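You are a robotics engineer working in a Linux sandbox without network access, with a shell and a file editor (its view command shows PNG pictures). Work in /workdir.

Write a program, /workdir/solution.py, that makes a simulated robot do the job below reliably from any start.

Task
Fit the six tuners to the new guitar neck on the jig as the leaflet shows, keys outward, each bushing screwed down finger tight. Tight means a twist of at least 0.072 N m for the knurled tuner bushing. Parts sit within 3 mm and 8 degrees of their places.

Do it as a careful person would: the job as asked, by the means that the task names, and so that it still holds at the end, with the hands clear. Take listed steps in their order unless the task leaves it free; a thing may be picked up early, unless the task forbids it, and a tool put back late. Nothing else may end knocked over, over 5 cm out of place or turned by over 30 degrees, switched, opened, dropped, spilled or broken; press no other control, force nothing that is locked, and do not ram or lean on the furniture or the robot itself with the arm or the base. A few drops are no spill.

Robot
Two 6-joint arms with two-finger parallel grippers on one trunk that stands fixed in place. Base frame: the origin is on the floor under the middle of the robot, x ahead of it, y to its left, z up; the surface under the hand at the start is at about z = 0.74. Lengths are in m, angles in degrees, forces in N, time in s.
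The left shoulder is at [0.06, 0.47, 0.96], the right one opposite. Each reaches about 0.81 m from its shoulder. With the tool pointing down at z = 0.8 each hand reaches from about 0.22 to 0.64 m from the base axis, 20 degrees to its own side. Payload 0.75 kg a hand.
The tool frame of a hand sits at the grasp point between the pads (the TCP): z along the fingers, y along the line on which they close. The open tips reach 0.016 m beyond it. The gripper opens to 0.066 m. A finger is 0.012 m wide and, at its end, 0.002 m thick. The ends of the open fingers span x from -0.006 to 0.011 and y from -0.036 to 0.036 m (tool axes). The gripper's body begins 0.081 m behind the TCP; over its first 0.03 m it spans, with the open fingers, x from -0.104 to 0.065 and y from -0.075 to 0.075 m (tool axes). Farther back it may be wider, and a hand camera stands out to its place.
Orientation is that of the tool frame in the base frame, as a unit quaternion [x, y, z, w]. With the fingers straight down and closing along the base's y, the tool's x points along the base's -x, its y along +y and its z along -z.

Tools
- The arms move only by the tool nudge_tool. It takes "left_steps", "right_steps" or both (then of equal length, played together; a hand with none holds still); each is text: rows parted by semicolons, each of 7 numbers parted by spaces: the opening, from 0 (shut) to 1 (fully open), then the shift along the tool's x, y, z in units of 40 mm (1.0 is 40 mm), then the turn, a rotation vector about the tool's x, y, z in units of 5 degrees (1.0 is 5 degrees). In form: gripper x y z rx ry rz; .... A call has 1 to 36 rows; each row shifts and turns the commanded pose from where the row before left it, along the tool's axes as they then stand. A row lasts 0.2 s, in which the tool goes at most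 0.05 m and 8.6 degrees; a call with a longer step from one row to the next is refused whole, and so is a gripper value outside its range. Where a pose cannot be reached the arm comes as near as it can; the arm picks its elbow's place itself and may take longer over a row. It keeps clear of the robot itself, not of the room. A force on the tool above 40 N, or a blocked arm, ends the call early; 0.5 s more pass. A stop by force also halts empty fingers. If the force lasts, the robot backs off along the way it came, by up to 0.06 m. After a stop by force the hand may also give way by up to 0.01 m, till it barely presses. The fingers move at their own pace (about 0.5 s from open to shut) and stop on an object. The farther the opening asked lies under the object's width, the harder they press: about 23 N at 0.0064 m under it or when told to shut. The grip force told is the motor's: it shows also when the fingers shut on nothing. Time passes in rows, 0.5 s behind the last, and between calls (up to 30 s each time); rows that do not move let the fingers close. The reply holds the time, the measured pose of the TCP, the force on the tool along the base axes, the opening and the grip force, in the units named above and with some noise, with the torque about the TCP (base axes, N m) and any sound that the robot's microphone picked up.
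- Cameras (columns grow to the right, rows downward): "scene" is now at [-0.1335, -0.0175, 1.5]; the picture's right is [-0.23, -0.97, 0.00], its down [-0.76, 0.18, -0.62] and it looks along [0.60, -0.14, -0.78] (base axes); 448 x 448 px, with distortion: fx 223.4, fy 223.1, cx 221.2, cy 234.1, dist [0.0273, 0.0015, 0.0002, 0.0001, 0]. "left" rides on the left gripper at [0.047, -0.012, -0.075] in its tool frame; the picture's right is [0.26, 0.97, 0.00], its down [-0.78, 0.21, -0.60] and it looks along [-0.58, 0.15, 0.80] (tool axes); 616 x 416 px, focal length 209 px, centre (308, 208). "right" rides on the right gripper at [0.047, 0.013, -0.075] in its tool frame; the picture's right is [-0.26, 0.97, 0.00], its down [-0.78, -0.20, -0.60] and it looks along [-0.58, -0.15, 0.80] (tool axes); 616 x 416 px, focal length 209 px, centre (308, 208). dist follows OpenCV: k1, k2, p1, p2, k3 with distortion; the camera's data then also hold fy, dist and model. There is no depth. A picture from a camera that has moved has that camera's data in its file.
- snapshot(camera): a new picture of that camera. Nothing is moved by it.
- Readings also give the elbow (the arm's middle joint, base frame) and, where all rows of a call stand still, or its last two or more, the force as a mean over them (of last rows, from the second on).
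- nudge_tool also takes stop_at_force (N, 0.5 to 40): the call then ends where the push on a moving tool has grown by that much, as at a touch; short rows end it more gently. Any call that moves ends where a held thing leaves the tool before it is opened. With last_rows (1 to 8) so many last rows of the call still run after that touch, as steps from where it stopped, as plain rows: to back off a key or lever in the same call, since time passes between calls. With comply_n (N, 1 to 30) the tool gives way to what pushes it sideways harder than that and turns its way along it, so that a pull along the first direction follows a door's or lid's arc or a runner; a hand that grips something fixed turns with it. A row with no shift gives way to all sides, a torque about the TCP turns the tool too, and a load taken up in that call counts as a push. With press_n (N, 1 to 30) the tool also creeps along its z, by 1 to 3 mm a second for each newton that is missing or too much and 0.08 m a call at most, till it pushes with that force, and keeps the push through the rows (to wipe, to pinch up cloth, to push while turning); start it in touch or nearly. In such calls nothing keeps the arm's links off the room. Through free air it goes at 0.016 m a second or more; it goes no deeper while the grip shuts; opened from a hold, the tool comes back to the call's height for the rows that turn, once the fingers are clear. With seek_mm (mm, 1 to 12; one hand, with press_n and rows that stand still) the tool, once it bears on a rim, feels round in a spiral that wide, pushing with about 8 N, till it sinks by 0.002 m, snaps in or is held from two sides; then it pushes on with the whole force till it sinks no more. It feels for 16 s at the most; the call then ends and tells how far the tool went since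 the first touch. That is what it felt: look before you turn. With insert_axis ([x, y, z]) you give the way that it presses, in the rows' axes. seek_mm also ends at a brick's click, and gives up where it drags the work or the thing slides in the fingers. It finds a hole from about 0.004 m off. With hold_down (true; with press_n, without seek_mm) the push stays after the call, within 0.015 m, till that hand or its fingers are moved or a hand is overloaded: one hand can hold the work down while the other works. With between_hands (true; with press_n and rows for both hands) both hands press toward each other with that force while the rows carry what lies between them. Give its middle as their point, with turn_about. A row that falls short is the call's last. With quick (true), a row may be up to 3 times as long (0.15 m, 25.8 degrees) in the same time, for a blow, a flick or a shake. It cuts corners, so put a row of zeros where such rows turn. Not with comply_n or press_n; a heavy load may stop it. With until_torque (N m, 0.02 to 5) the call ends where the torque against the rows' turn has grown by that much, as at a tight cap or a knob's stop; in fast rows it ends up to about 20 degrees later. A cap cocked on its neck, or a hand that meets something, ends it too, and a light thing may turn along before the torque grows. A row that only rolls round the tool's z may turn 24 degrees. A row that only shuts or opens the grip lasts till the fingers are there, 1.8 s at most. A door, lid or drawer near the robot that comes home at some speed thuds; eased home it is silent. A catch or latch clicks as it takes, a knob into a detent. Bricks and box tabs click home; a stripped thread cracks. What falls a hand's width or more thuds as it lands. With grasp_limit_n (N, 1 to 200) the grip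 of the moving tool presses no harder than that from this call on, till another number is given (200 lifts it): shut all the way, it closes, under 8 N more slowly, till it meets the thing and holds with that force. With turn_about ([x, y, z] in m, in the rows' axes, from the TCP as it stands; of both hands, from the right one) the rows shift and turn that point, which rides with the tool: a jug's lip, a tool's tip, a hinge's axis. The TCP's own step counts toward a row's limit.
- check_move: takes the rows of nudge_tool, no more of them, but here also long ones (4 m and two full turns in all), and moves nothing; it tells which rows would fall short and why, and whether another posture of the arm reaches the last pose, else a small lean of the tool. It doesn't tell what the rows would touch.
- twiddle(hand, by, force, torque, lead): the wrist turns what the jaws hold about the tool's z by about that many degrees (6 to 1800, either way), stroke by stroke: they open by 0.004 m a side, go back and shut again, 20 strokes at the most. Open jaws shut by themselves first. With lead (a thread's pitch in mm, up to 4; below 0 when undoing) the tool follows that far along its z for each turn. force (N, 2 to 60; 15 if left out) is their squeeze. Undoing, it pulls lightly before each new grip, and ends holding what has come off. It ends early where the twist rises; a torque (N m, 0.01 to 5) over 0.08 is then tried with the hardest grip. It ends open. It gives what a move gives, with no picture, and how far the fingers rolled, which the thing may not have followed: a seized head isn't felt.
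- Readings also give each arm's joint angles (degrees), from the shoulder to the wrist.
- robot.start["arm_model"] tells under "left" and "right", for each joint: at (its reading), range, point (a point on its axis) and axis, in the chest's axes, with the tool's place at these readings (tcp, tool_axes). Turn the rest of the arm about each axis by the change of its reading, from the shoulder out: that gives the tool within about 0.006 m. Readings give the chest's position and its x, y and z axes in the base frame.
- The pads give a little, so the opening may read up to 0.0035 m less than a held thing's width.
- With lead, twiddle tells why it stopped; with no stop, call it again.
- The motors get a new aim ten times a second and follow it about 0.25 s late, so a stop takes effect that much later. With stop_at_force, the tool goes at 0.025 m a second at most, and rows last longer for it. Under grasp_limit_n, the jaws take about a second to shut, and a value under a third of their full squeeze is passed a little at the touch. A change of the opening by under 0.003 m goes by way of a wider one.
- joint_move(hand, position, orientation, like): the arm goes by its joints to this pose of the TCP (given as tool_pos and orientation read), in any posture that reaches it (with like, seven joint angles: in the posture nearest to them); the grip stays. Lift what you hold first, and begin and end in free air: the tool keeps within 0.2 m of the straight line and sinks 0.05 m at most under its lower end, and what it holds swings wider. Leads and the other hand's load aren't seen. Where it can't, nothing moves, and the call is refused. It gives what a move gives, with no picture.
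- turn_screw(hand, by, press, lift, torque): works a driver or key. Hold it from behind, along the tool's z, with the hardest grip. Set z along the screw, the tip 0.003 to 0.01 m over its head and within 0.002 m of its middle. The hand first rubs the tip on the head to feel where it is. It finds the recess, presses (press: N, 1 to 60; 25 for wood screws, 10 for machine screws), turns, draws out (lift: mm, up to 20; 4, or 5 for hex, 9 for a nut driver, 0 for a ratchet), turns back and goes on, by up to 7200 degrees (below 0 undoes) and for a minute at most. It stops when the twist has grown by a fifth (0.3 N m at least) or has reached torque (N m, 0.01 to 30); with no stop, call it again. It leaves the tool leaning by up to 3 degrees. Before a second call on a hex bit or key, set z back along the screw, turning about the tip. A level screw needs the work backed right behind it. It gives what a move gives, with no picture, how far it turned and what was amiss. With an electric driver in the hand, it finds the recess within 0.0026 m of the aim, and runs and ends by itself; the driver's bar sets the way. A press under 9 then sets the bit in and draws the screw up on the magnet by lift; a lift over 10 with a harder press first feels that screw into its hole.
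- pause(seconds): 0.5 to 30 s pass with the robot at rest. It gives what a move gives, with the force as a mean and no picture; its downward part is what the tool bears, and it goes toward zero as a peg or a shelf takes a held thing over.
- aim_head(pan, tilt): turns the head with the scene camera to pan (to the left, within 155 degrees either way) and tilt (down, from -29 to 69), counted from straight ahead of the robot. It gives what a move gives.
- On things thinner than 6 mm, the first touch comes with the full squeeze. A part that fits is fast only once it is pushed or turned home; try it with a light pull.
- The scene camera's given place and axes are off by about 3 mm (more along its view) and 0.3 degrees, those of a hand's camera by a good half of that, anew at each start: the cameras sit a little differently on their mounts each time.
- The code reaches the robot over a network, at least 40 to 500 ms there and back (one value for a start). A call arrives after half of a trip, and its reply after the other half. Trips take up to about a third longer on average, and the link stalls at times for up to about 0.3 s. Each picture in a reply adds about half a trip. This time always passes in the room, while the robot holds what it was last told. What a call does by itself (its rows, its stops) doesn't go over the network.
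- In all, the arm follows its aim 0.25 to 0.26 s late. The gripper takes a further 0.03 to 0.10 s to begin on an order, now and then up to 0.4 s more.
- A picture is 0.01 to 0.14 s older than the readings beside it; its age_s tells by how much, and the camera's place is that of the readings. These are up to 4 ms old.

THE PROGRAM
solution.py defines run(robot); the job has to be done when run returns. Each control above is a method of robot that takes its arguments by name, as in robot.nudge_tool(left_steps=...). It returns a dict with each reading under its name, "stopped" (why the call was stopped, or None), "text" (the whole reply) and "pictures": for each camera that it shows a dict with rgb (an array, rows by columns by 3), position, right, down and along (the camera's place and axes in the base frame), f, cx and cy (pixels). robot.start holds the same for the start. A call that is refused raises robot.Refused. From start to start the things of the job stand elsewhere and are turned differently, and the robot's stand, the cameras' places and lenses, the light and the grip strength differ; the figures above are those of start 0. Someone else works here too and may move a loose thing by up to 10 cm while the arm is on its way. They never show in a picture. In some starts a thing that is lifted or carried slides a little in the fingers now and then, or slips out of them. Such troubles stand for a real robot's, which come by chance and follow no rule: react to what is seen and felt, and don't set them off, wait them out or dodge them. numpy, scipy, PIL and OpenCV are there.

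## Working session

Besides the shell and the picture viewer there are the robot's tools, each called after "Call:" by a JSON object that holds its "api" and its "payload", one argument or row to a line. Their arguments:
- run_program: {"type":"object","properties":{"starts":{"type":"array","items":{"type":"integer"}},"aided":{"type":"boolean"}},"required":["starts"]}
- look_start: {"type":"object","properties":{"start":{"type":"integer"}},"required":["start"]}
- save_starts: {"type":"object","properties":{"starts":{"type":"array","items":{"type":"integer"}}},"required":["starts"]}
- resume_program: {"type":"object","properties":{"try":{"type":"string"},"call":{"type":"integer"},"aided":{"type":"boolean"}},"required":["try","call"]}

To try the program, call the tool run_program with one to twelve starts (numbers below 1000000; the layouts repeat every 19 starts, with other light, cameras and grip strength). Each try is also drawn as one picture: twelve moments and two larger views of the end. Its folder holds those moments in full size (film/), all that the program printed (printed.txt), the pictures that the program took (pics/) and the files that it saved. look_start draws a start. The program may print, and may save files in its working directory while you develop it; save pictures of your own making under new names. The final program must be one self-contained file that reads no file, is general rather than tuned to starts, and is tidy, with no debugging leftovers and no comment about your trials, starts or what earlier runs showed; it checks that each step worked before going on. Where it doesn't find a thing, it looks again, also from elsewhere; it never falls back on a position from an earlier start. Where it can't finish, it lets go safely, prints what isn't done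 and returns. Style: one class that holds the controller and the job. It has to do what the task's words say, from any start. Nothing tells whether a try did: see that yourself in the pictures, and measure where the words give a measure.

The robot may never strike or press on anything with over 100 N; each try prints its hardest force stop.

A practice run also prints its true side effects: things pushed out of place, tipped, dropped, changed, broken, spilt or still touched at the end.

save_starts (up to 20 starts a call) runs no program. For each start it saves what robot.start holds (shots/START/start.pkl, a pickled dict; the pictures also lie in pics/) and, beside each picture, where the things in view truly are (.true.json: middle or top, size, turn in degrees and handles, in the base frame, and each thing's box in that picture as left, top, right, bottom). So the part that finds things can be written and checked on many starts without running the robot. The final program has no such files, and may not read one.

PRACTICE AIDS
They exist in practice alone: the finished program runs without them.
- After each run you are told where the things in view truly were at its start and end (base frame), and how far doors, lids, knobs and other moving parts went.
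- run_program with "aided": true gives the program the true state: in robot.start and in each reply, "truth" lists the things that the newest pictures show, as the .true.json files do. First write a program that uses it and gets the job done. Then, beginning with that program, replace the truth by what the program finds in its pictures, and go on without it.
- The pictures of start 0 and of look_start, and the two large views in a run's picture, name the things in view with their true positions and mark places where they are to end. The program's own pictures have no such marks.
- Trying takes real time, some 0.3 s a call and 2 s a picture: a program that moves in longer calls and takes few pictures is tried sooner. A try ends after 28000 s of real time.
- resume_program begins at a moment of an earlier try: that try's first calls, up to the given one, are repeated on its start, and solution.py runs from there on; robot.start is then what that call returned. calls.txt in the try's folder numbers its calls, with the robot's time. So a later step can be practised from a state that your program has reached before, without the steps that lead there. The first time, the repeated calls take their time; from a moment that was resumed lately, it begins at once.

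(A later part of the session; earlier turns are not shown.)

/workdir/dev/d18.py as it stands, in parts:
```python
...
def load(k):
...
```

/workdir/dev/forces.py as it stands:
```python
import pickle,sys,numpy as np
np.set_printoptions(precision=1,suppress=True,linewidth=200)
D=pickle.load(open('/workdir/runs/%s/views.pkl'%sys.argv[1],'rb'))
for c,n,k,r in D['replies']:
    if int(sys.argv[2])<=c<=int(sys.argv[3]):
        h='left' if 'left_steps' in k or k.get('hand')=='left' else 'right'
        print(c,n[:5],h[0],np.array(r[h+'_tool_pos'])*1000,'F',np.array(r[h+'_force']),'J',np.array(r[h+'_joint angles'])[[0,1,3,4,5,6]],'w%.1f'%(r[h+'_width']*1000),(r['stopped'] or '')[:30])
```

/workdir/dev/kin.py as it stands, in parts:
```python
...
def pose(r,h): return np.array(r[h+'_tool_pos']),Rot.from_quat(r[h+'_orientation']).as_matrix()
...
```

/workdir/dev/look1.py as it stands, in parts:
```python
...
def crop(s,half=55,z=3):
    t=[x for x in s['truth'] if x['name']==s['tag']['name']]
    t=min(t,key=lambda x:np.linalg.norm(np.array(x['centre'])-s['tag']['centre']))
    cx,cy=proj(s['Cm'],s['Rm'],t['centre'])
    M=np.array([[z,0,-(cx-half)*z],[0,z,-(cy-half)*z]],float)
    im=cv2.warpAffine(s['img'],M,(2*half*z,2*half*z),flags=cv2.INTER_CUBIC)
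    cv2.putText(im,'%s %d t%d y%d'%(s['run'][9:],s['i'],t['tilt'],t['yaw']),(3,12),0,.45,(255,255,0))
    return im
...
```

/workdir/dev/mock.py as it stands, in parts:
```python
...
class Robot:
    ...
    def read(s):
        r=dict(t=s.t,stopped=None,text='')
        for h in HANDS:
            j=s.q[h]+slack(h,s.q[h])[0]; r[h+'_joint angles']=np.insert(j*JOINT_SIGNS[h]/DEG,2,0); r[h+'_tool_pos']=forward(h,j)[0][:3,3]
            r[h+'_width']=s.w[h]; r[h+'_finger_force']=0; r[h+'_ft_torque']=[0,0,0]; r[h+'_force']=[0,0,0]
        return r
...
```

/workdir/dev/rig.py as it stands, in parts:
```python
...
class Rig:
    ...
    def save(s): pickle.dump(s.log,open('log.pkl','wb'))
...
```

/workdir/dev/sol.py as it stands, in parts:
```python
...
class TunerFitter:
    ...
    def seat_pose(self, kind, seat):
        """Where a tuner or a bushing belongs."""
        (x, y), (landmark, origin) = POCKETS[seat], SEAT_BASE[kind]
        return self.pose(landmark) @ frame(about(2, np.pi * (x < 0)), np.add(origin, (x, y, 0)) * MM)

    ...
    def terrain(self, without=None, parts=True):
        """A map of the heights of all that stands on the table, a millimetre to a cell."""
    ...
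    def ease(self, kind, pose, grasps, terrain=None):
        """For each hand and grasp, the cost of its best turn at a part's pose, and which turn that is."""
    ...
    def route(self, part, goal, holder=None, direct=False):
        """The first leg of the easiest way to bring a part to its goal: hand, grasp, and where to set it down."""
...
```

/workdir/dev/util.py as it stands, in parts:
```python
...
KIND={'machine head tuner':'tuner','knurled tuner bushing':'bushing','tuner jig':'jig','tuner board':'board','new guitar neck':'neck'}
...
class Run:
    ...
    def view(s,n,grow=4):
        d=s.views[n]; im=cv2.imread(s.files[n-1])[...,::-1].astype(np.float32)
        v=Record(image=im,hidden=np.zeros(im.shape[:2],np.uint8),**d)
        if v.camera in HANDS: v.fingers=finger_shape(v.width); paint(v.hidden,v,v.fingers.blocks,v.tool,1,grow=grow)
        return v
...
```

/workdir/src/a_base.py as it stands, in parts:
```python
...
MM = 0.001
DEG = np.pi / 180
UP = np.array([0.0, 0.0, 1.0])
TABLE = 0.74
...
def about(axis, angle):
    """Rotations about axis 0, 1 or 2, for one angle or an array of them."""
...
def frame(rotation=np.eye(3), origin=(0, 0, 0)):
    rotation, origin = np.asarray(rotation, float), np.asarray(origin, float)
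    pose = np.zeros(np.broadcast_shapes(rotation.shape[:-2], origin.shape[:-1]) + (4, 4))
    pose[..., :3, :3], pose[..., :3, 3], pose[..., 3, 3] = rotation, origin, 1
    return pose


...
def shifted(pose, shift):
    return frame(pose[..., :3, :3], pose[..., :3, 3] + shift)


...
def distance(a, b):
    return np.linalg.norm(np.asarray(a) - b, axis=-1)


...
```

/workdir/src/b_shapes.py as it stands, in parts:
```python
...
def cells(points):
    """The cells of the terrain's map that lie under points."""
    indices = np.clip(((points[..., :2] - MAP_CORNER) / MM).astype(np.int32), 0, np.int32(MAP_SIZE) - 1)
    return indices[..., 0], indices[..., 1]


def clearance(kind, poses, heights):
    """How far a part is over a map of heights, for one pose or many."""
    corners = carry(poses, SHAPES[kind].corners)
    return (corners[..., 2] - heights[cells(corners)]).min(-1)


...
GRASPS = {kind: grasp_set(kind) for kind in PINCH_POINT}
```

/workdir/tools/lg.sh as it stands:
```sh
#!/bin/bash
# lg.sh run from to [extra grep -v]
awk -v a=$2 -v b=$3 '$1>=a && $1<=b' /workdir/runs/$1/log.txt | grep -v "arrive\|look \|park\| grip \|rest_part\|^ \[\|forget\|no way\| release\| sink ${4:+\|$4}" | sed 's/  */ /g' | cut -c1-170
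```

```bash
cd /workdir; awk '$1>=1012 && $1<=1030' runs/024_start83/log.txt | sed 's/  */ /g' | grep -v "measure_grip" | cut -c1-130 | head -32; cd dev; python forces.py 024_start83 1010 1020; cd ..;  tools/lg.sh 024_start91 318 345 | cut -c1-200 | head -20; awk '$1>=326 && $1<=335' runs/024_start91/log.txt | grep "look " | sed 's/  */ /g'
```

```text
1012 1879 4434 arrive left [ 461 -148 829]/39 -> None (-3.4 8.1 4.8 | 0.1 0.1 0.4)
1014 1880 4437 arrive left [ 461 -148 829]/39 -> None (-4.6 9.4 -0.9 | 0.4 0.5 0.4)
1016 1882 4439 arrive left [ 461 -148 829]/39 -> None (-4.2 7.9 4.8 | 0.4 0.1 0.3)
1018 1884 4442 arrive left [ 461 -148 829]/39 -> None (-5.9 9.0 -2.0 | 0.8 0.5 0.2)
1018 1884 4442 sink left 0.009874
1019 1884 4443 MISHAP sink the robot refused a move: it found no way there; nothing moved
1019 1884 4443 COMPLAIN the robot refused a move: it found no way there; nothing moved
1019 1884 4443 CHECKPOINT 1019 cpu 299 rss 316 jig [0.491, -0.324, 0.759] yaw -89.0
1019 1884 4443 put_aside left
1022 1889 4452 arrive left [308 -29 769]/38 -> None (3.6 -0.7 -5.4 | 0.9 -0.4 1.1)
1022 1889 4452 sink left -0.0003827
1023 1889 4453 release left
1024 1891 4454 grip left 0.0277 -> True width 27.8 force 0.0
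1025 1892 4455 lose bushing@[317 -32 739]/2
1025 1892 4455 forget [317.3 -32.2 747.7]
1025 1892 4455 CHECKPOINT 1025 cpu 299 rss 316 jig [0.491, -0.324, 0.759] yaw -89.0
1025 1892 4456 fit_one bushing 5
1027 1897 4462 look 175 left f0.88 b0.99 j0.40 n0.94 0.3s
1027 1897 4462 inspect [315.4 -30.7 747. ]
1029 1899 4465 look 176 left f0.93 b0.98 j0.53 0.2s
1010 joint l [ 456.5 -142.4  840.6] F [ 5.6 -7.8  1.5] J [ 56.6  70.7  20.8   2.2  49.  -10.3] w13.7 
1011 joint l [ 454.8 -137.6  828.3] F [ 5.4 -7.   2.2] J [ 56.6  70.5  23.    1.7  48.7 -10. ] w13.7 
1012 joint l [ 454.2 -139.8  831.6] F [-3.7  5.8  1.2] J [56.8 70.7 22.1  1.7 49.  -9.7] w13.7 
1013 joint l [ 452.5 -136.3  823.5] F [ 4.3 -7.9  1.8] J [56.8 70.4 23.9  1.5 48.7 -9.6] w13.7 
1014 joint l [ 452.9 -138.4  825.9] F [-8.5 12.2 -1.2] J [56.8 70.6 23.2  1.8 48.5 -9.7] w13.7 
1015 joint l [ 453.1 -136.9  824.5] F [-3.5  5.7  1.9] J [56.8 70.4 23.6  1.2 48.8 -9.4] w13.7 
1016 joint l [ 453.4 -140.   831.7] F [-11.3  18.    2.6] J [56.9 71.  21.4  1.4 49.6 -9.6] w13.7 
1017 joint l [ 451.6 -135.7  820. ] F [-12.   18.7   2.3] J [56.8 70.8 23.4  1.5 49.1 -9.8] w13.7 
1018 joint l [ 451.7 -138.9  824.8] F [-0.4  3.1  0.3] J [56.9 71.1 22.2  1.6 49.3 -9.8] w13.7 
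1020 nudge l [303.1 -32.  781.1] F [-2.6  8.4  5.3] J [ 73.   41.6  92.3 -60.5  29.6  86.1] w13.7 
 319 723 1653 watch_neck 1 -> None [-1.4 0.1 37.4 -0.7 0.1 37.9] hold (-0.5 -0.4 2.8 | 2.8 -0.3 0.0) [0.543, -0.288, 0.818] yaw -90.0 tilt 0 z [0.803, 0.834]
 319 723 1653 sink_neck 22
 322 726 1661 watch_neck 1 -> None [-1.3 -0.3 21.9 -1.6 -0.3 22.4] hold (-0.9 -0.6 2.3 | 2.7 -0.3 -0.0) [0.543, -0.288, 0.803] yaw -90.0 tilt 0 z [0.787, 0.818]
 322 726 1661 align_neck 14 0.001
 328 731 1678 watch_neck 1 -> None [ 0.2 -0.2 13. 0.7 -0.2 14.2] hold (-0.5 -0.3 2.8 | 2.8 -0.4 -0.1) [0.545, -0.288, 0.794] yaw -90.0 tilt 1 z [0.778, 0.81]
 328 731 1678 sink_neck -3
 335 734 1707 MISHAP watch_neck the neck is not seen in the fingers
 335 734 1707 COMPLAIN the neck is not seen in the fingers
 335 734 1707 CHECKPOINT 335 cpu 279 rss 324 jig [0.545, -0.275, 0.759] yaw -90.0
 335 734 1707 return_neck
 337 741 1715 carry_neck [409 -80 767]/180
 340 742 1724 watch_neck 1.5 -> None [ 0.2 -0.9 55.1 -1.1 -0.9 54.7] hold (-0.6 -0.5 1.6 | 2.7 -0.7 -0.0) [0.545, -0.287, 0.836] yaw -90.0 tilt 0 z [0.821, 0.851]
 343 746 1736 watch_neck 1.5 -> None [-136.3 -65.8 57.7 -163.6 -65.1 57.8] hold (-0.0 -0.2 1.8 | 2.8 -0.5 -0.1) [0.393, -0.353, 0.839] yaw -93.0 tilt 0 z [0.823, 0.854]
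 327 731 1674 look 98 right j0.58 n0.79 0.6s
 328 731 1678 look 99 left f0.87 j0.76 n0.57 0.5s
 330 734 1684 look 100 right j0.81 n0.78 0.5s
 331 734 1689 look 101 left f0.85 j0.84 n0.54 0.6s
 332 734 1694 look 102 right j0.81 n0.78 0.5s
 333 734 1699 look 103 left f0.85 j0.84 n0.54 0.5s
 334 734 1703 look 104 right j0.83 n0.77 0.5s
 335 734 1707 look 105 left f0.85 j0.84 n0.55 0.6s
```

```bash
cd /workdir; awk '($1>=140 && $1<=147) || ($1>=165 && $1<=181)' runs/024_start80/log.txt | sed 's/  */ /g' | cut -c1-150; cd dev; python forces.py 024_start80 140 143;  python forces.py 024_start80 165 181; ../tools/lg.sh 024_start80 195 330 "measure_grip\|seated\|push_home\|CHECKP\|recognise\|route" | cut -c1-150 | head -32
```

```text
 141 320 808 look 51 left f0.89 j0.71 n0.58 b0.94 0.6s
 141 320 808 sight left tuner@[428 345 739]/1 -> 0.0008137 [428 345 739]/179 truth [0.423, 0.331, 0.76] yaw 178.0 tilt 0 z [0.74, 0.781]
 142 323 810 grip left 0.0188 -> True width 18.8 force 0.2
 144 324 812 arrive left [429 342 785]/1 -> None (8.2 -1.1 13.7 | -0.4 -1.7 0.0)
 146 327 816 ! joint_move stopped (left hand): the force on the tool passed its limit at 40 N (the readings are from after the stop); the commanded po
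 146 327 816 arrive left [429 342 785]/1 -> None (9.1 -1.1 14.5 | -0.4 -2.1 -0.0)
 166 377 918 look 55 left f0.77 j0.68 b0.93 n0.65 0.7s
 166 377 919 sight left tuner@[433 343 739]/0 -> 0.001785 [433 343 739]/180 truth [0.427, 0.33, 0.76] yaw 177.0 tilt 0 z [0.74, 0.781]
 167 379 921 grip left 0.0188 -> True width 18.5 force 0.1
 169 380 924 arrive left [433 339 785]/0 -> None (11.7 1.3 11.5 | -0.6 -2.7 0.5)
 171 382 926 arrive left [433 339 785]/0 -> None (-15.7 -1.7 -13.5 | 0.7 2.7 -0.5)
 173 384 928 arrive left [433 339 785]/0 -> None (-8.5 -1.1 -7.8 | 0.2 1.5 -0.3)
 175 386 931 arrive left [433 339 785]/0 -> None (-5.6 -0.6 -5.3 | 0.1 1.1 -0.3)
 177 387 933 arrive left [433 339 785]/0 -> None (-3.2 -0.2 -2.4 | -0.1 0.5 0.1)
 177 387 933 sink left 0.005347
 179 389 935 grip left 0 -> True width 0.0 force 26.1
 179 389 935 release left
 180 390 936 grip left 0.014 -> True width 14.1 force 0.1
 181 391 939 lose tuner@[433 343 739]/0
 181 391 939 forget [432.4 329.7 747.4]
 181 391 939 MISHAP pick the fingers missed a tuner
 181 391 939 COMPLAIN the fingers missed a tuner
 181 391 939 CHECKPOINT 181 cpu 153 rss 329 -
 181 391 939 fit_one tuner 2
140 nudge l [424.2 340.1 825.8] F [ 2.9 -0.5  4.8] J [ 18.1  20.  110.9   4.1  48.9 -58.8] w66.1 
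142 nudge l [423.6 340.1 824.6] F [ 3.3 -1.   3.8] J [ 18.   20.1 111.1   4.1  48.7 -58.8] w18.8 
143 joint l [431.6 342.1 802.5] F [-4.9  1.   4. ] J [ 17.5  23.4 111.1   4.1  44.2 -58.6] w18.8 
165 nudge l [418.2 341.8 811.2] F [ 1.9 -0.9  4.1] J [ 18.1  21.7 111.6   4.   47.9 -75. ] w65.6 
167 nudge l [417.5 342.4 810.2] F [-0.8  0.9  4.6] J [ 18.1  21.8 111.7   3.9  47.9 -75.2] w18.5 
168 joint l [431.3 342.  797.7] F [-5.1  2.8 17.3] J [ 17.7  24.2 110.8   3.6  44.1 -74.5] w18.7 
169 joint l [440.2 341.9 794.8] F [-3.2  3.2 31.5] J [ 17.4  24.8 110.5   3.5  41.9 -74.3] w20.3 
170 joint l [416.9 338.8 778.2] F [ 4.8 -1.4 -8.1] J [ 18.5  26.7 111.5   4.4  44.2 -74.6] w18.5 
171 joint l [412.6 338.1 770.1] F [3.3 0.3 4.2] J [ 18.9  27.6 112.2   4.4  43.  -74.6] w18.5 
172 joint l [421.1 340.3 782.9] F [-1.9 -0.3 -8.1] J [ 18.1  26.1 111.3   4.5  44.2 -74.8] w18.5 
173 joint l [419.8 339.  775.8] F [ 2.3 -0.8  3.8] J [ 18.5  27.  111.6   4.4  42.8 -74.8] w18.5 
174 joint l [424.2 340.7 786.1] F [-1.7  0.2 -7.9] J [ 18.2  25.9 110.8   3.8  44.4 -74.3] w18.5 
175 joint l [422.8 339.5 778.3] F [ 2.9 -1.4  4.6] J [ 18.2  26.8 111.3   4.4  42.9 -75. ] w18.5 
176 joint l [426.6 341.  787.9] F [-1.5  0.3 -9.5] J [ 18.   25.7 110.7   3.8  44.3 -74.5] w18.5 
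177 joint l [425.2 339.9 781.1] F [ 3.3 -0.8  3.9] J [ 18.   26.4 111.3   4.4  42.8 -74.8] w18.5 
178 joint l [423.5 339.9 774.9] F [1.4 1.  4.6] J [ 18.1  27.3 111.3   4.4  42.4 -75. ] w18.5 
179 nudge l [423.  340.  773.8] F [-4.2  2.3  3.8] J [ 18.1  27.5 111.3   4.4  42.4 -75. ] w0.0 
180 nudge l [422.9 340.  773.7] F [-4.5  1.4  3.4] J [ 18.2  27.5 111.3   4.4  42.4 -74.9] w14.1 
181 nudge l [422.7 340.7 801.2] F [-1.8  0.6 -7.5] J [ 18.1  23.9 110.5   3.8  47.4 -74.2] w14.1 
 195 437 1047 inspect [394.6 327.7 747. ]
 243 562 1275 inspect [ 323.6 -277. 747. ]
 257 589 1329 inspect [396.3 311.5 747. ]
 262 597 1351 inspect [483.8 16.7 792.8]
 266 615 1382 inspect [ 467.8 -449.6 799. ]
 271 630 1413 inspect [419.1 348.5 747. ]
 276 647 1442 inspect [ 322.8 -375.2 747. ]
 284 669 1480 inspect [392.2 344.2 747. ]
 288 680 1545 pick tuner@[375 316 744]/14 leg(left n2 c3.4 [364 67 775]/10) [621 -53 761]/180
 290 712 1578 sight left tuner@[375 315 742]/14 -> 0.00282 [375 315 742]/166 truth [0.374, 0.308, 0.765] yaw -154.0 tilt 13 z [0.74, 0.79]
 299 721 1600 set_down left leg(left n2 c2.8 [364 66 776]/11)
 306 736 1626 pick tuner@[354 67 738]/0 leg(right n1 c2.0 [618 -55 798]/41) [621 -53 761]/180
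 309 746 1643 sight right tuner@[352 67 739]/0 -> 0.002087 [352 67 739]/180 truth [0.361, 0.066, 0.76] yaw -89.0 tilt 0 z [0.74, 0.781]
 316 753 1656 insert right [619 -54 801]/40 2
```

```bash
cd /workdir; tools/lg.sh 024_start91 930 1185 "measure_grip\|seated\|push_home\|CHECKP\|recognise.*tuner\|route\|inspect" | cut -c1-150 | sed 's/recognise //' | awk 'NR<14 || /sight/ || / 0\.[6-9][0-9]*\] *$/' | head -40; cat > dev/t25.py <<'EOF'
from util import *
import sys
run=sys.argv[1]; D=pickle.load(open('/workdir/runs/%s/views.pkl'%run,'rb')); last={}
for v in D['views']:
    if v['call']>=int(sys.argv[2]):
        for t in v['truth'] or []:
            if KIND.get(t['name'])==sys.argv[3]:
                key=tuple(np.round(np.array(t['centre'])/0.012).astype(int))
                if key not in last and not v.get('held'): last[key]=1; print(v['call'],v['number'],t['centre'],t['yaw'],t['tilt'])
EOF
cd dev; python t25.py 024_start91 930 bushing; echo; python t25.py 024_start85 846 bushing; echo;  python t25.py 024_start92 1238 bushing; python t25.py 024_start80 181 tuner | head -8
```

```text
 931 1861 4654 fit_one bushing 5
 931 1861 4654 pick bushing@[467 261 750]/96 leg(left n1 c3.1 [517 -90 808]/51) [521 -97 785]/180
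 934 1871 4665 lose bushing@[467 261 750]/96
 934 1871 4665 MISHAP sight a bushing is not where it was
 934 1871 4665 COMPLAIN a bushing is not where it was
 934 1871 4666 fit_one bushing 5
 940 1883 4685 [view192 view193] bushing [467. 271.5 747. ] -> [[467 261 748]/85 0.6335] 
 946 1903 4713 [view195 view196] bushing [456.2 260.5 759. ] -> [[468 261 749]/86 0.6742] 
 960 1940 4760 [view202 view203] bushing [585.4 37. 768. ] -> [[579 37 755]/129 0.305] 
 966 1959 4788 [view205 view206] bushing [505.4 30.7 768. ] -> [[520 45 782]/127 0.361] 
 993 2044 4886 [view217 view218] bushing [ 588.4 -600. 747. ] -> [[ 605 -614 743]/114 0.3803] 
1001 2069 4920 [view221 view222] bushing [ 506.4 -589.8 747. ] -> [[ 508 -602 757]/81 0.3246] 
1005 2080 4937 [view223 view224] bushing [ 587.5 -585. 768. ] -> [[ 585 -559 767]/89 0.3258] 
1061 2281 5208 [view249 view250] bushing [467.3 271. 747. ] -> [[468 261 748]/87 0.6263] 
1145 2535 5541 [view289 view290] bushing [454.7 262.5 747. ] -> [[468 261 748]/85 0.6656] 
1159 2583 5608 [view295 view296] bushing [461.3 284.8 747. ] -> [[468 261 749]/85 0.7905] 
1161 2594 5619 sight left bushing@[468 262 749]/95 -> 0.0007356 [468 262 749]/85 truth [0.467, 0.266, 0.747] yaw -179.0 tilt 90 z [0.739, 0.756]
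931 188 [0.52, -0.06, 0.786] -89.0 0
931 188 [0.568, -0.018, 0.786] -147.0 0
931 188 [0.52, -0.018, 0.786] 132.0 0
931 188 [0.568, -0.101, 0.786] -3.0 0
931 188 [0.568, -0.06, 0.786] -26.0 0
934 190 [0.467, 0.266, 0.747] -179.0 90
1184 302 [0.52, -0.101, 0.789] -35.0 0

848 175 [0.618, 0.088, 0.786] -179.0 0
848 175 [0.618, 0.13, 0.786] 68.0 0
848 175 [0.57, 0.13, 0.786] 161.0 0
848 175 [0.618, 0.046, 0.786] -175.0 0
850 176 [0.52, 0.073, 0.747] -54.0 180
854 178 [0.384, 0.411, 0.747] 45.0 90
893 188 [0.479, 0.531, 0.747] 44.0 90
936 202 [0.549, 0.07, 0.768] -41.0 90
2437 854 [0.367, 0.17, 0.747] -27.0 69
2487 870 [0.508, 0.077, 0.747] 124.0 180
3517 1313 [0.362, -0.001, 0.747] 48.0 180
3533 1316 [0.483, 0.538, 0.748] -165.0 90
3570 1330 [0.57, 0.088, 0.789] -84.0 0
3644 1334 [0.571, 0.087, 0.786] -102.0 0

1241 246 [0.615, -0.052, 0.786] 119.0 0
1241 246 [0.566, 0.031, 0.786] 165.0 0
1241 246 [0.614, -0.01, 0.786] 42.0 0
1241 246 [0.566, -0.011, 0.786] -23.0 0
1241 246 [0.614, 0.032, 0.786] -86.0 0
1243 247 [0.489, -0.021, 0.747] -8.0 68
181 55 [0.375, 0.309, 0.765] -153.0 14
181 55 [0.632, -0.01, 0.781] -90.0 0
181 55 [0.633, 0.032, 0.781] -90.0 0
181 55 [0.427, 0.33, 0.76] 177.0 0
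181 55 [0.687, 0.232, 0.76] -78.0 0
181 55 [0.543, 0.212, 0.772] 61.0 0
185 56 [0.402, 0.333, 0.751] -46.0 90
316 109 [0.361, 0.066, 0.76] -89.0 0
```

```bash
cd /workdir; sed -n 150,282p src/c_vision.py
```

```text
    maps = np.zeros((13,) + view.hidden.shape, np.float32)
    for stuff in (WOOD, FELT, BLACK, ROSEWOOD):
        maps[stuff] = resemblance(shades, stuff) - 0.2
    maps[TABLETOP] = 0.1 - maps.max(0)
    maps[:, view.hidden > 0] = maps[:, [0, -1]] = maps[:, :, [0, -1]] = 0
    return maps.reshape(13, -1)


def edge_maps(view):
    """For eight directions, how much an edge that runs that way stands out at each pixel."""
    shades = tones(cv2.GaussianBlur(view.image, (0, 0), 0.7) + 14) * np.float32((1.5, 1.5, 1))
    across, down = (cv2.Sobel(shades, -1, *order, scale=1 / 8) for order in ((1, 0), (0, 1)))
    wide, high, mixed = (product @ np.ones(3, np.float32) for product in (across ** 2, down ** 2, across * down))
    strength = np.sqrt(wide + high)
    strength = np.clip(strength / np.maximum(0.04, 0.6 * cv2.dilate(strength, np.ones((5, 5)))) - 0.3, 0, 1) * (view.hidden == 0)
    doubled = np.arctan2(-2 * mixed, high - wide)
    maps = [strength * np.maximum(np.cos(doubled - np.float32(k * np.pi / 4)), 0) ** 2 for k in range(8)]
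    maps = np.array([cv2.GaussianBlur(m, (0, 0), 1) - cv2.blur(m, (15, 15)) for m in maps])
    maps[:, [0, -1]] = maps[:, :, [0, -1]] = 0
    return maps.reshape(8, -1)


def edge_directions(view, edges, pose):
    """Which of eight ways a shape's edges run in a picture."""
    run = project(view, carry(pose, edges.points + 1e-5 * edges.tangents)) - project(view, carry(pose, edges.points))
    return (np.arctan2(run[:, 1], run[:, 0]) * 8 / np.pi).round().astype(int) % 8


def hunt(clues, pivot, spread, generator):
    """The step about a pivot, within a covariance, that lays points where the maps of their kinds are highest.

    Each clue is a view, its maps, the kinds of the points and the points.
    """
    root = np.linalg.cholesky(spread + 1e-12 * np.eye(6))

    def scores(draws):
        steps = draws @ root.T
        poses = frame(turn(steps[:, 3:]), pivot + steps[:, :3])
        return sum(maps[kinds, pixel_indices(view, poses, points - pivot)].mean(1) - 0.001 * (draws ** 2).sum(1)
                   for view, maps, kinds, points in clues)

    draws = generator.normal(size=(2500, 6)) * 1.2
    for jitter in (0.3, 0.2, 0.12, 0.08, 0.05, 0.03, 0.02, 0.01):
        best = draws[np.argsort(-scores(draws))[:30]]
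        pairs = generator.integers(30, size=(3, 500))
        draws = best[pairs[0]] + 0.4 * (best[pairs[1]] - best[pairs[2]]) + generator.normal(size=(500, 6)) * jitter
        draws = np.vstack([best, draws])
    return root @ best[0]


def fit_shape(views, body, pose, spread, reaches, step=np.zeros(6)):
    """A shape's pose from its edges in some views and from a prior with this covariance, and its fit."""
    for reach in reaches:
        now, information, pull, fits = stepped(pose, step), np.zeros((6, 6)), np.zeros(6), []
        for view in views:
            found = find_edges(view, outline(body, carry(inverse(now), view.pose[:3, 3])), now, reach, view.cover)
            rows = edge_rows(found, now[:3, 3])
            weighted = rows.T * edge_weights(found, reach)
            information, pull, fits = information + weighted @ rows, pull + weighted @ found.misses, fits + [agreement(found)]
        step = spread @ np.linalg.solve(np.eye(6) + information @ spread, pull + information @ step)
    return stepped(pose, step), np.mean(fits)


def looseness(shifts, twists, axes=np.eye(3), pivot=np.zeros(3)):
    """The covariance of a pose that may shift along three axes and twist about them at a pivot beside it."""
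    root = lever(-pivot) @ np.kron(np.eye(2), axes) * np.r_[np.multiply(shifts, MM), np.multiply(twists, DEG)]
    return root @ root.T


def sliding(shift, twist):
    """The covariance of a pose that may slide and twist on the table."""
    return looseness((shift, shift, 0), (0, 0, twist))


def oddness(view, points, hidden):
    """How much a grid of points stands out in a view from all that runs straight through it, and how well they show."""
    pixels = project(view, points)
    seen = cv2.erode(shows(view, pixels, hidden).astype(np.uint8), np.ones((3, 3)))
    shades = cv2.GaussianBlur(tones(sample(view.image, pixels) + 14), (0, 0), 0.8) * np.float32((1.5, 1.5, 1))
    lines, unseen = (np.ones((1, 21)), np.ones((21, 1))), 9 * (1 - seen[..., None].astype(np.float32))
    above = shades - np.maximum(*[cv2.morphologyEx(shades + unseen, cv2.MORPH_OPEN, line) for line in lines])
    below = np.minimum(*[cv2.morphologyEx(shades - unseen, cv2.MORPH_CLOSE, line) for line in lines]) - shades
    odd = np.clip(np.linalg.norm(np.maximum(np.maximum(above, below), 0), axis=2) / 0.4 - 0.2, 0, 1)
    sight = view.pose[:3, 3] - points
    return odd, seen * sight[..., 2] ** 2 / np.linalg.norm(sight, axis=-1) ** 4


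def turned_to(view, point, pitch, size):
    """What a view shows round a point, as if the camera looked straight at it, at a pitch per pixel."""
    eye = view.pose[:3, 3]
    along = unit(point - eye)
    right = unit(np.cross(view.pose[:3, 1], along))
    turned = Record(pose=frame(np.c_[right, np.cross(along, right), along], eye),
                    focal=distance(point, eye) / pitch, centre=np.full(2, (size - 1) / 2))
    pixels = project(view, eye + rays(turned, np.indices((size, size)).T))
    turned.image, turned.hidden = sample(view.image, pixels), ~shows(view, pixels, view.cover)
    return turned


@cache
def templates(kind):
    """A part's edges as seen from all sides: its poses about its middle in a camera's axes, and a matrix that scores them."""
    body, pitch, poses, columns = SHAPES[kind], TEMPLATE_PITCH[kind], [], []
    for polar in np.arange(0, 181, 12) * DEG:
        for heading in np.linspace(0, 2 * np.pi, int(30 * np.sin(polar) * (kind == "tuner")) + 1, endpoint=False):
            rolled = frame(about(2, np.arange(30) * 12 * DEG) @ about(1, polar) @ about(2, heading)) @ frame(origin=-MIDDLE[kind])
            edges = outline(body, carry(inverse(rolled[0]), -0.14 * UP))
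            points, run = carry(rolled, edges.points), edges.tangents @ rolled[:, :3, :3].swapaxes(1, 2)
            column, row = (points[..., :2] / (1 + points[..., 2:] / 0.14) / pitch + TEMPLATE_SIZE / 2).astype(int).transpose(2, 0, 1)
            way = (np.arctan2(run[..., 1], run[..., 0]) * 8 / np.pi).round().astype(int) % 8
            poses += list(rolled)
            columns += [np.unique(cell) for cell in (way * TEMPLATE_SIZE + row) * TEMPLATE_SIZE + column]
    counts = np.array([len(cell) for cell in columns])
    weights = np.repeat(counts ** -0.7, counts).astype(np.float32)
    return np.array(poses), csr_matrix((weights, np.concatenate(columns), np.r_[0, counts.cumsum()]), (len(poses), 8 * TEMPLATE_SIZE ** 2))


def guesses(view, kind, point, count):
    """The most likely poses of a part that shows near a point; their distance from the camera is left open."""
    pitch, size = TEMPLATE_PITCH[kind], TEMPLATE_SIZE + 24
    turned = turned_to(view, point, pitch / 2, 2 * size)
    maps = edge_maps(turned).reshape(8, size, 2, size, 2).max((2, 4))
    patches = np.lib.stride_tricks.sliding_window_view(maps, (25, 25), (1, 2)).reshape(-1, 25 * 25)
    poses, matrix = templates(kind)
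    scores = matrix @ patches
    row, column = np.divmod(scores.argmax(1), 25)
    poses = turned.pose @ shifted(poses, np.c_[column - 12, row - 12, np.full(len(row), turned.focal / 2)] * pitch)
    scores = scores.max(1) * (1 + 0.1 * (askew(poses) < 12 * DEG) * (kind == 'bushing') + 0.1 * (tilt(poses) < 12 * DEG) - 0.15 * (tilt(poses) > 135 * DEG) * (kind == 'tuner'))
    marks, chosen = carry(poses, np.array([[0, 0, 0], [0, 0, 0.03], [0.03 * (kind == "tuner"), 0, 0]])), []
    for _ in range(count):
        chosen.append(scores.argmax())
        scores[distance(marks, marks[chosen[-1]]).max(1) < 13 * MM] = -1
    return poses[chosen]
```

```bash
cd /workdir/dev; cat > t26.py <<'EOF'
from util import *
import sys,re
res={}
for run in sorted(glob.glob('/workdir/runs/%s_start*'%sys.argv[1])):
    V={v['number']:v for v in pickle.load(open(run+'/views.pkl','rb'))['views']}
    for l in open(run+'/log.txt'):
        m=re.search(r'recognise \[view(\d+) view(\d+)\] (\w+) .*-> \[\[([-\d ]+)\]/(\d+) ([-\d.e]+)\]',l)
        if not m or int(m[2]) not in V: continue
        v=V[int(m[2])]; kind=m[3]; p=np.array(m[4].split(),float)*MM; fit=float(m[6])
        T=[t for n in (1,2) for t in V[int(m[n])]['truth'] or [] if KIND.get(t['name'])==kind]
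        d=min([distance(t['centre'],p) for t in T],default=1)
        ok=d<(0.02 if kind=='bushing' else 0.04)
        res.setdefault((kind,ok),[]).append((fit,run[-2:],int(m[2]),(p/MM).astype(int).tolist(),180-int(m[5])))
for k,r in sorted(res.items()):
    f=np.array([x[0] for x in r]); print(k,len(f),dict(zip(np.arange(40,90,5).tolist(),np.histogram(f,np.arange(.4,.91,.05))[0].tolist())))
    if not k[1]: print('   ',sorted(r)[::-1][:7])
    else: print('   ',[x for x in sorted(r) if x[1]!='85'][:12])
from collections import defaultdict
g=defaultdict(list)
for f,run,n,p,t in res['bushing',True]:
    if run=='85' and n>176: g[tuple(np.round(np.array(p[:2])/15).astype(int)*15)].append(round(f,2))
for k,v in g.items(): print(k,v[:30])
EOF
python t26.py 024; cat ck.py
```

```text
('bushing', np.False_) 772 {40: 169, 45: 107, 50: 63, 55: 29, 60: 2, 65: 0, 70: 0, 75: 0, 80: 0, 85: 0}
    [(0.6057, '88', 33, [355, 188, 760], 90), (0.603, '93', 19, [456, 305, 750], 75), (0.5945, '85', 737, [639, -496, 752], 108), (0.5896, '83', 33, [287, 241, 750], 94), (0.5847, '85', 914, [723, 110, 781], 137), (0.5776, '76', 37, [297, 93, 746], 84), (0.5771, '85', 2422, [722, 117, 785], 138)]
('bushing', np.True_) 154 {40: 0, 45: 5, 50: 16, 55: 19, 60: 9, 65: 5, 70: 9, 75: 12, 80: 23, 85: 13}
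    [(0.4752, '91', 288, [474, 253, 753], 92), (0.5985, '91', 231, [467, 262, 748], 92), (0.6263, '91', 250, [468, 261, 748], 93), (0.6335, '91', 193, [467, 261, 748], 95), (0.6627, '92', 47, [659, 254, 765], 178), (0.6656, '91', 290, [468, 261, 748], 95), (0.6742, '91', 196, [468, 261, 749], 94), (0.6812, '80', 25, [513, 123, 748], 89), (0.7151, '76', 33, [342, 256, 749], 95), (0.7152, '91', 29, [467, 261, 750], 96), (0.7433, '82', 27, [361, 267, 756], 180), (0.7476, '92', 275, [492, -19, 744], 69)]
('tuner', np.False_) 745 {40: 94, 45: 19, 50: 14, 55: 3, 60: 0, 65: 0, 70: 0, 75: 0, 80: 0, 85: 0}
    [(0.5834, '85', 364, [694, 78, 798], 46), (0.5594, '85', 1087, [526, 63, 760], 49), (0.5505, '85', 1872, [774, -431, 744], 69), (0.54, '85', 1650, [778, 459, 744], 66), (0.5321, '85', 1904, [323, -235, 780], 102), (0.5252, '85', 2056, [770, -354, 757], 113), (0.5231, '85', 2225, [717, 119, 771], 25)]
('tuner', np.True_) 181 {40: 5, 45: 9, 50: 6, 55: 6, 60: 10, 65: 17, 70: 24, 75: 17, 80: 4, 85: 0}
    [(0.1191, '89', 39, [472, 189, 762], 38), (0.1345, '79', 41, [391, 313, 750], 80), (0.1372, '79', 45, [485, 17, 752], 53), (0.1779, '79', 43, [477, 34, 776], 134), (0.2137, '82', 41, [655, 187, 766], 86), (0.2615, '91', 245, [582, 5, 788], 35), (0.2742, '79', 39, [507, 88, 784], 124), (0.2904, '76', 35, [408, 81, 785], 100), (0.2945, '82', 37, [645, 133, 785], 116), (0.3039, '92', 19, [653, 260, 766], 47), (0.327, '89', 37, [603, 126, 762], 88), (0.3279, '80', 100, [386, 349, 754], 78)]
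(np.int64(525), np.int64(75)) [0.71, 0.82, 0.72, 0.81, 0.77, 0.85]
(np.int64(390), np.int64(405)) [0.68]
(np.int64(540), np.int64(60)) [0.56, 0.54, 0.57, 0.55, 0.53, 0.58, 0.56]
(np.int64(555), np.int64(75)) [0.5, 0.57, 0.6, 0.5, 0.54, 0.51, 0.49, 0.5, 0.56, 0.47, 0.52, 0.63, 0.61, 0.56, 0.61, 0.55, 0.6, 0.54, 0.57, 0.53, 0.55, 0.53, 0.62, 0.53, 0.53, 0.57, 0.57, 0.57, 0.6, 0.55]
(np.int64(615), np.int64(30)) [0.38, 0.35]
(np.int64(510), np.int64(75)) [0.79, 0.84, 0.85, 0.74]
(np.int64(540), np.int64(75)) [0.55]
(np.int64(630), np.int64(30)) [0.64]
(np.int64(630), np.int64(45)) [0.49]
from util import *
def load(run,tag):
    f=TunerFitter.__new__(TunerFitter); vars(f).update(pickle.load(open(f'/workdir/runs/{run}/ck_{tag}.pkl','rb'))); return f
```

```bash
cd /workdir/dev; cat > t27.py <<'EOF'
from ck import *
def parts_from(run,near):
    V=pickle.load(open('/workdir/runs/%s/views.pkl'%run,'rb'))['views']; out=[]
    for v in V:
        for k,p,s in v.get('parts',[]):
            if k=='bushing' and s is None and distance(p[:2,3],near)<0.02 and not any(np.allclose(p,q) for q in out): out.append(p)
    return out
def ascii(f,c):
    T=f.terrain(parts=False)
    for x in np.arange(-45,46,6): print(' '.join('%2d'%round((T[cells(np.array([c[0]+x*MM,c[1]+y*MM]))]-TABLE)/MM) for y in np.arange(-45,46,6)))
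for run,tag,pos,tl,seat in (('024_start92',1249,(.492,-.019,.745),69,5),('024_start85',1184,(.522,.071,.755),180,4),('024_start85',2732,(.510,.075,.755),180,4)):
    f=load(run,tag); f.setbacks=0
    for a in f.arms.values(): a.held=None
    print(run,'stand',f.stand[:3,3],'jig',f.pose('jig')[:3,3]); ascii(f,pos)
    for yaw in (82,262) if tl<170 else (0,):
        part=Record(kind='bushing',pose=frame(about(2,yaw*DEG)@about(1,tl*DEG),pos),seat=None); f.parts.append(part)
        first,_=f.ease('bushing',part.pose,GRASPS['bushing'].poses,f.terrain(part)); print(yaw,'clear',clearance('bushing',part.pose,f.terrain(part))/MM,np.isfinite(first).sum(1),first.min())
        try: l=f.route(part,shifted(f.seat_pose('bushing',seat),7*MM*UP)); print(l.hand,l.legs,l.cost)
        except Mishap as e: print(e)
        f.parts.pop()
EOF
python t27.py; grep "bushing .* \[\[5[012][0-9]  *7[0-9] " ../runs/024_start85/log.txt | sed 's/  */ /g' | cut -c1-120 | head -12
```

```text
024_start92 stand [0.424 0.018 0.767] jig [ 0.588 -0.229  0.74 ]
32 32 32 32 32 32 32 32 32 32 32  0  0  0  0  0
32 32 32 32 32 32 32 32 32 32 32  0  0  0  0  0
32 32 32 32 32 32 32 32 32 32 32  0  0  0  0  0
32 32 32 32 32 32 32 32 32 32 32  0  0  0  0  0
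 0  0  0  0  0  0  0  0  0  0  0  0  0  0  0  0
 0  0  0  0  0  0  0  0  0  0  0  0  0  0  0  0
 0  0  0  0  0  0  0  0  0  0  0  0  0  0  0  0
 0  0  0  0  0  0  0  0  0  0  0  0  0  0  0  0
 0  0  0  0  0  0  0  0  0  0  0  0  0  0  0  0
 0  0  0  0  0  0  0  0  0  0  0  0  0  0  0  0
 0  0  0  0  0  0  0  0  0  0  0  0  0  0  0  0
 0  0  0  0  0  0  0  0  0  0  0  0  0  0  0  0
 0  0  0  0  0  0  0  0  0  0  0  0  0  0  0  0
 0  0  0  0  0  0  0  0  0  0  0  0  0  0  0  0
 0  0  0  0  0  0  0  0  0  0  0  0  0  0  0  0
21 21 21 21 21 21 21 21 21 21 21 21 21 21 21 21
82 clear 0.4699642375506352 [1 0] 1.7947236011046668
left 2 6.0705358760059465
262 clear 0.4699642375506352 [0 0] inf
there is no way to take a bushing to its place
024_start85 stand [0.452 0.1   0.767] jig [ 0.594 -0.126  0.74 ]
32 32 32 32 32 32 32 32 32 32  0  0  0  0  0  0
32 32 32 32 32 32 32 32 32 32  0  0  0  0  0  0
32 32 32 32 32 32 32 32 32 32  0  0  0  0  0  0
32 32 32 32 32 32 32 32 32 32  0  0  0  0  0  0
 0  0  0  0  0  0  0  0  0  0  0  0  0  0  0  0
 0  0  0  0  0  0  0  0  0  0  0  0  0  0  0  0
 0  0  0  0  0  0  0  0  0  0  0  0  0  0  0  0
 0  0  0  0  0  0  0  0  0  0  0  0  0  0  0  0
 0  0  0  0  0  0  0  0  0  0  0  0  0  0  0  0
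 0  0  0  0  0  0  0  0  0  0  0  0  0  0  0  0
 0  0  0  0  0  0  0  0  0  0  0  0  0  0  0  0
 0  0  0  0  0  0  0  0  0  0  0  0  0  0  0  0
21 21 21 21 21 21 21 21 21 21 21 21 21 21 21 21
21 24 24 47 47 47 47 47 47 47 47 47 47 47 47 47
47 47 47 47 47 47 47 47 47 47 47 47 47 47 47 47
47 47 47 47 47 47 47 47 47 47 47 47 47 47 47 47
0 clear -9.536743172944284e-06 [1 0] 0.8811792902257709
left 3 11.542938337260583
024_start85 stand [0.452 0.1   0.767] jig [ 0.594 -0.126  0.74 ]
32 32 32 32 32 32 32 32 32  0  0  0  0  0  0  0
32 32 32 32 32 32 32 32 32  0  0  0  0  0  0  0
32 32 32 32 32 32 32 32 32  0  0  0  0  0  0  0
32 32 32 32 32 32 32 32 32  0  0  0  0  0  0  0
32 32 32 32 32 32 32 32 32  0  0  0  0  0  0  0
32 32 32 32 32 32 32 32 32  0  0  0  0  0  0  0
 0  0  0  0  0  0  0  0  0  0  0  0  0  0  0  0
 0  0  0  0  0  0  0  0  0  0  0  0  0  0  0  0
 0  0  0  0  0  0  0  0  0  0  0  0  0  0  0  0
 0  0  0  0  0  0  0  0  0  0  0  0  0  0  0  0
 0  0  0  0  0  0  0  0  0  0  0  0  0  0  0  0
 0  0  0  0  0  0  0  0  0  0  0  0  0  0  0  0
 0  0  0  0  0  0  0  0  0  0  0  0  0  0  0  0
 0  0  0  0  0  0  0  0  0  0  0  0  0  0  0  0
21 21 21 21 21 21 21 21 21 21 21 21 21 21 21 21
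21 24 24 47 47 47 47 47 47 47 47 47 47 47 47 47
0 clear -9.536743172944284e-06 [0 0] inf
there is no way to take a bushing to its place
 856 1593 3902 recognise [view179 view180] bushing [519.8 70.2 747. ] -> [[521 74 755]/0 0.7123] 
1190 2590 5330 recognise [view311 view312] bushing [521.9 73.3 747. ] -> [[521 74 755]/1 0.8216] 
1468 3504 6567 recognise [view434 view435] bushing [520.4 73.3 747. ] -> [[521 73 755]/0 0.7219] 
1691 4220 7514 recognise [view537 view538] bushing [520.4 73.3 747. ] -> [[521 74 755]/0 0.8148] 
1917 5006 8479 recognise [view635 view636] bushing [520.6 73.3 747. ] -> [[521 74 756]/0 0.7723] 
2155 5804 9475 recognise [view739 view740] bushing [520.6 73.3 747. ] -> [[522 73 755]/1 0.8527] 
2493 6782 10798 recognise [view873 view874] bushing [508.4 77.5 747. ] -> [[509 78 755]/0 0.7888] 
2738 7625 11826 recognise [view982 view983] bushing [508.5 77.8 747. ] -> [[510 78 754]/1 0.8409] 
2975 8438 12832 recognise [view1086 view1087] bushing [508.6 77.8 747. ] -> [[509 79 755]/0 0.8495] 
3225 9314 13930 recognise [view1195 view1196] bushing [508.6 77.8 747. ] -> [[509 79 756]/0 0.7378] 
```

```bash
cd /workdir/dev; cat > t28.py <<'EOF'
from util import *
import sys,re
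for run in sorted(glob.glob('/workdir/runs/%s_start*'%sys.argv[1])):
    L=open(run+'/log.txt').read().split('\n'); out=[]; step=None; first=None; last=None; lean=''
    for l in L:
        w=l.split()
        if len(w)<4: continue
        if w[3]=='screw_down': step=1; first=None
        if w[3]=='stroke_arc': lean='%s %s/%s'%(w[5][1],w[-4],w[-1])
        if step and w[3]=='seated':
            m=re.search(r'truth \[([-\d.]+), ([-\d.]+), ([-\d.]+)\]',l)
            if m:
                p=np.array([float(m[1]),float(m[2])])*1000
                if first is None: first=p; seq=[]
                seq.append(p-first)
        if step and w[3]=='CHECKPOINT':
            step=None; out.append('%s (%.0f,%.0f)'%(lean,*seq[-1]))
    print(run[-2:],' | '.join(out))
EOF
python t28.py 024; grep -h "CHECKPOINT" ../runs/024_start83/log.txt | awk '{print $1,$11,$12,$15}' | uniq -f1 | tr '\n' ';'
```

```text
76 r 49/37 (2,0) | r 63/37 (0,-1) | r 91/37 (1,0) | r 77/37 (1,0) | r 91/30 (0,-1) | r 112/22 (0,0)
79 r 49/37 (-2,0) | r 77/37 (-1,-1) | r 91/30 (1,1) | r 77/37 (-1,0) | r 91/30 (-1,-1) | r 112/22 (0,-1)
80 l 49/48 (0,0) | l 21/48 (-1,0) | r 56/48 (0,0) | l 63/43 (-2,0) | r 56/43 (-1,-1) | r 63/37 (0,0)
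82 l 42/48 (1,-1) | r 42/48 (-2,0) | r 49/43 (0,0) | l 63/43 (-1,0) | r 56/43 (0,0) | r 63/37 (0,0)
83 r 91/30 (-1,0) | r 112/22 (0,0) | r 140/12 (-1,0) | r 112/22 (-2,0) | r 168/0 (-4,0) | r 168/0 (-2,0)
85 l 77/37 (1,-1) | l 77/43 (0,-1) | l 42/43 (0,-1) | l 91/30 (0,0) | l 77/37 (0,-1)
88 l 77/37 (0,0) | l 63/37 (0,0) | r 49/43 (0,0) | l 91/22 (1,0) | l 77/30 (0,-1) | r 77/37 (-1,0)
89 r 49/37 (-1,0) | r 63/37 (0,0) | r 91/37 (0,0) | r 77/37 (-2,0) | r 91/30 (-1,0) | r 112/22 (1,0)
90 l 56/43 (0,0) | l 49/48 (0,-1) | r 28/48 (0,-1) | l 77/37 (1,0) | l 63/43 (0,0) | r 56/43 (0,0)
91 r 49/37 (-1,0) | r 63/37 (0,0) | r 91/37 (1,0) | r 77/37 (0,0) | r 91/30 (0,0) | r 112/22 (0,-1)
92 l 42/48 (0,0) | r 42/48 (-1,0) | r 56/43 (0,0) | l 63/43 (0,0) | r 63/43 (-3,-1)
93 l 63/43 (0,0) | r 63/43 (1,0) | r 63/37 (1,1) | l 77/37 (0,0) | r 77/37 (1,0) | r 91/30 (1,0)
76 [0.495, -0.325, -90.0;478 [0.494, -0.325, -90.0;644 [0.493, -0.325, -90.0;957 [0.491, -0.324, -89.0;
```

```bash
cd /workdir; python -c "
from PIL import Image
im=Image.open('runs/024_start83/film.png'); im.crop((0,600,1280,1000)).save('/tmp/a.png')"; ls start0/pics; cat runs/024_start83/printed.txt
```

```text
000_left.json
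000_left.png
000_right.json
000_right.png
000_scene.json
000_scene.png
Mishap: the robot refused a move: it found no way there; nothing moved.
Done: the six tuners are fitted and their bushings are tight.
```

View /tmp/a.png

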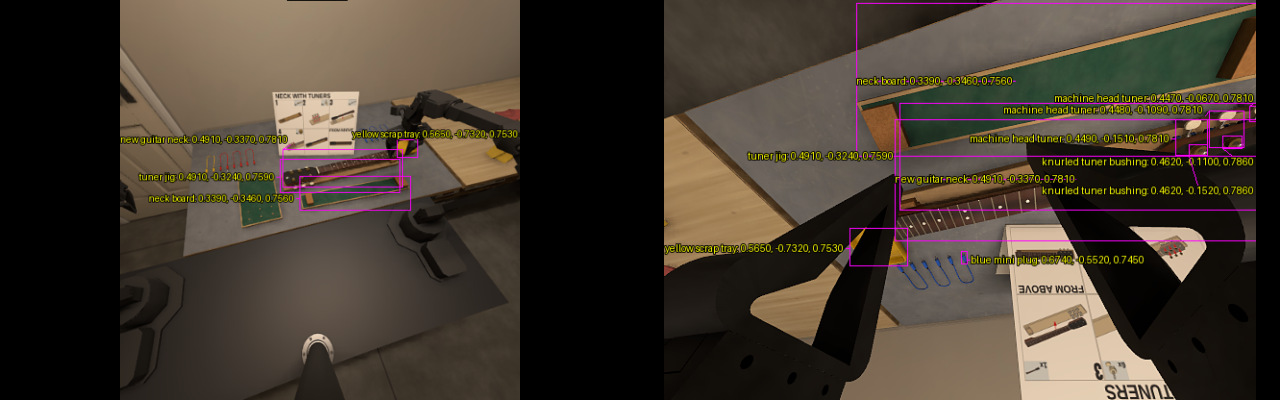

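```bash
cd /workdir/dev; cat > t29.py <<'EOF'
import sys,re,glob,pickle,numpy as np
F=[];last=[];first=[];N=[];S=[]
for run in sorted(glob.glob('/workdir/runs/%s_start*'%sys.argv[1])):
    R={c:(n,k,r) for c,n,k,r in pickle.load(open(run+'/views.pkl','rb'))['replies']}
    L=open(run+'/log.txt').read().split('\n'); ctx=None; prev=None
    for i,l in enumerate(L):
        w=l.split()
        if len(w)<4 or not w[0].isdigit(): continue
        if w[3] in('pick','insert','set_down','screw_down','lay_neck','put_aside','return_neck'): ctx=w[3]
        if w[3]=='arrive':
            e=np.array(re.search(r'\(([-\d. ]+)\|',l)[1].split(),float); f=R[int(w[0])][2][w[4]+'_force'][2]; F.append((round(f),ctx,run[-2:],w[0]))
            if ctx=='pick' and L[i+1].split()[3]=='sink': last.append((np.linalg.norm(e*(1,1,.4)).round(1),run[-2:],w[0]))
            if ctx=='pick' and L[i-1].split()[3]=='grip': first.append(np.r_[np.hypot(*e[:2]),e[2]])
        if w[3]=='look' and ctx=='lay_neck':
            m=re.search(r' n([\d.]+)',l)
            if m: N.append((float(m[1]),w[5],run[-2:],w[0]))
print(len(F),sorted(F)[::-1][:16]); print(len(last),[(float(a),b,c) for a,b,c in sorted(last)[::-1][:5]]); first=np.array(first); print('first arrival: lateral pct',np.percentile(first[:,0],[50,90,99,100]),'z',np.percentile(first[:,1],[0,5,50,95,100])); print(sorted(N)[:14])
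EOF
python t29.py 024; grep -h "seated" ../runs/024_*/log.txt | sed 's/  */ /g' | python -c "
import sys,re,numpy as np
r={}
for l in sys.stdin:
    m=re.search(r'seated (\w+)@.*-> (None|\[).* fit ([\d.]+)',l); r.setdefault((m[1],m[2]),[]).append(float(m[3]))
for k,v in r.items(): print(k,len(v),sorted(v)[:14],sorted(v)[-6:])"
```

```text
2653 [(38, 'pick', '80', '152'), (32, 'pick', '80', '169'), (31, 'pick', '80', '150'), (30, 'pick', '80', '144'), (11, 'pick', '89', '121'), (9, 'pick', '89', '119'), (9, 'insert', '82', '145'), (8, 'screw_down', '92', '795'), (8, 'screw_down', '90', '512'), (7, 'screw_down', '93', '567'), (7, 'screw_down', '92', '798'), (7, 'screw_down', '92', '792'), (7, 'screw_down', '92', '786'), (7, 'screw_down', '92', '762'), (7, 'screw_down', '92', '696'), (7, 'screw_down', '85', '657')]
189 [(11.0, '80', '152'), (3.3, '80', '177'), (1.4, '83', '224'), (1.3, '89', '123'), (1.1, '79', '918')]
first arrival: lateral pct [ 1.00498756  1.88777122  3.45838511 11.77200068] z [-1.8  -1.02  0.4   4.5  13.7 ]
[(0.52, 'left', '80', '441'), (0.53, 'left', '80', '432'), (0.54, 'left', '91', '331'), (0.54, 'left', '91', '333'), (0.54, 'left', '93', '330'), (0.54, 'left', '93', '350'), (0.55, 'left', '91', '335'), (0.55, 'left', '93', '355'), (0.56, 'left', '91', '311'), (0.56, 'left', '91', '399'), (0.56, 'left', '93', '352'), (0.57, 'left', '80', '443'), (0.57, 'left', '80', '449'), (0.57, 'left', '91', '328')]
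('tuner', '[') 222 [0.44, 0.49, 0.5, 0.5, 0.52, 0.54, 0.54, 0.55, 0.55, 0.56, 0.57, 0.58, 0.59, 0.59] [0.77, 0.78, 0.79, 0.79, 0.82, 0.86]
('bushing', '[') 517 [0.58, 0.63, 0.66, 0.69, 0.71, 0.72, 0.74, 0.75, 0.75, 0.76, 0.76, 0.76, 0.77, 0.77] [0.95, 0.95, 0.95, 0.96, 0.96, 0.96]
('bushing', 'None') 12 [0.21, 0.24, 0.26, 0.26, 0.27, 0.27, 0.27, 0.28, 0.31, 0.33, 0.42, 0.45] [0.27, 0.28, 0.31, 0.33, 0.42, 0.45]
```

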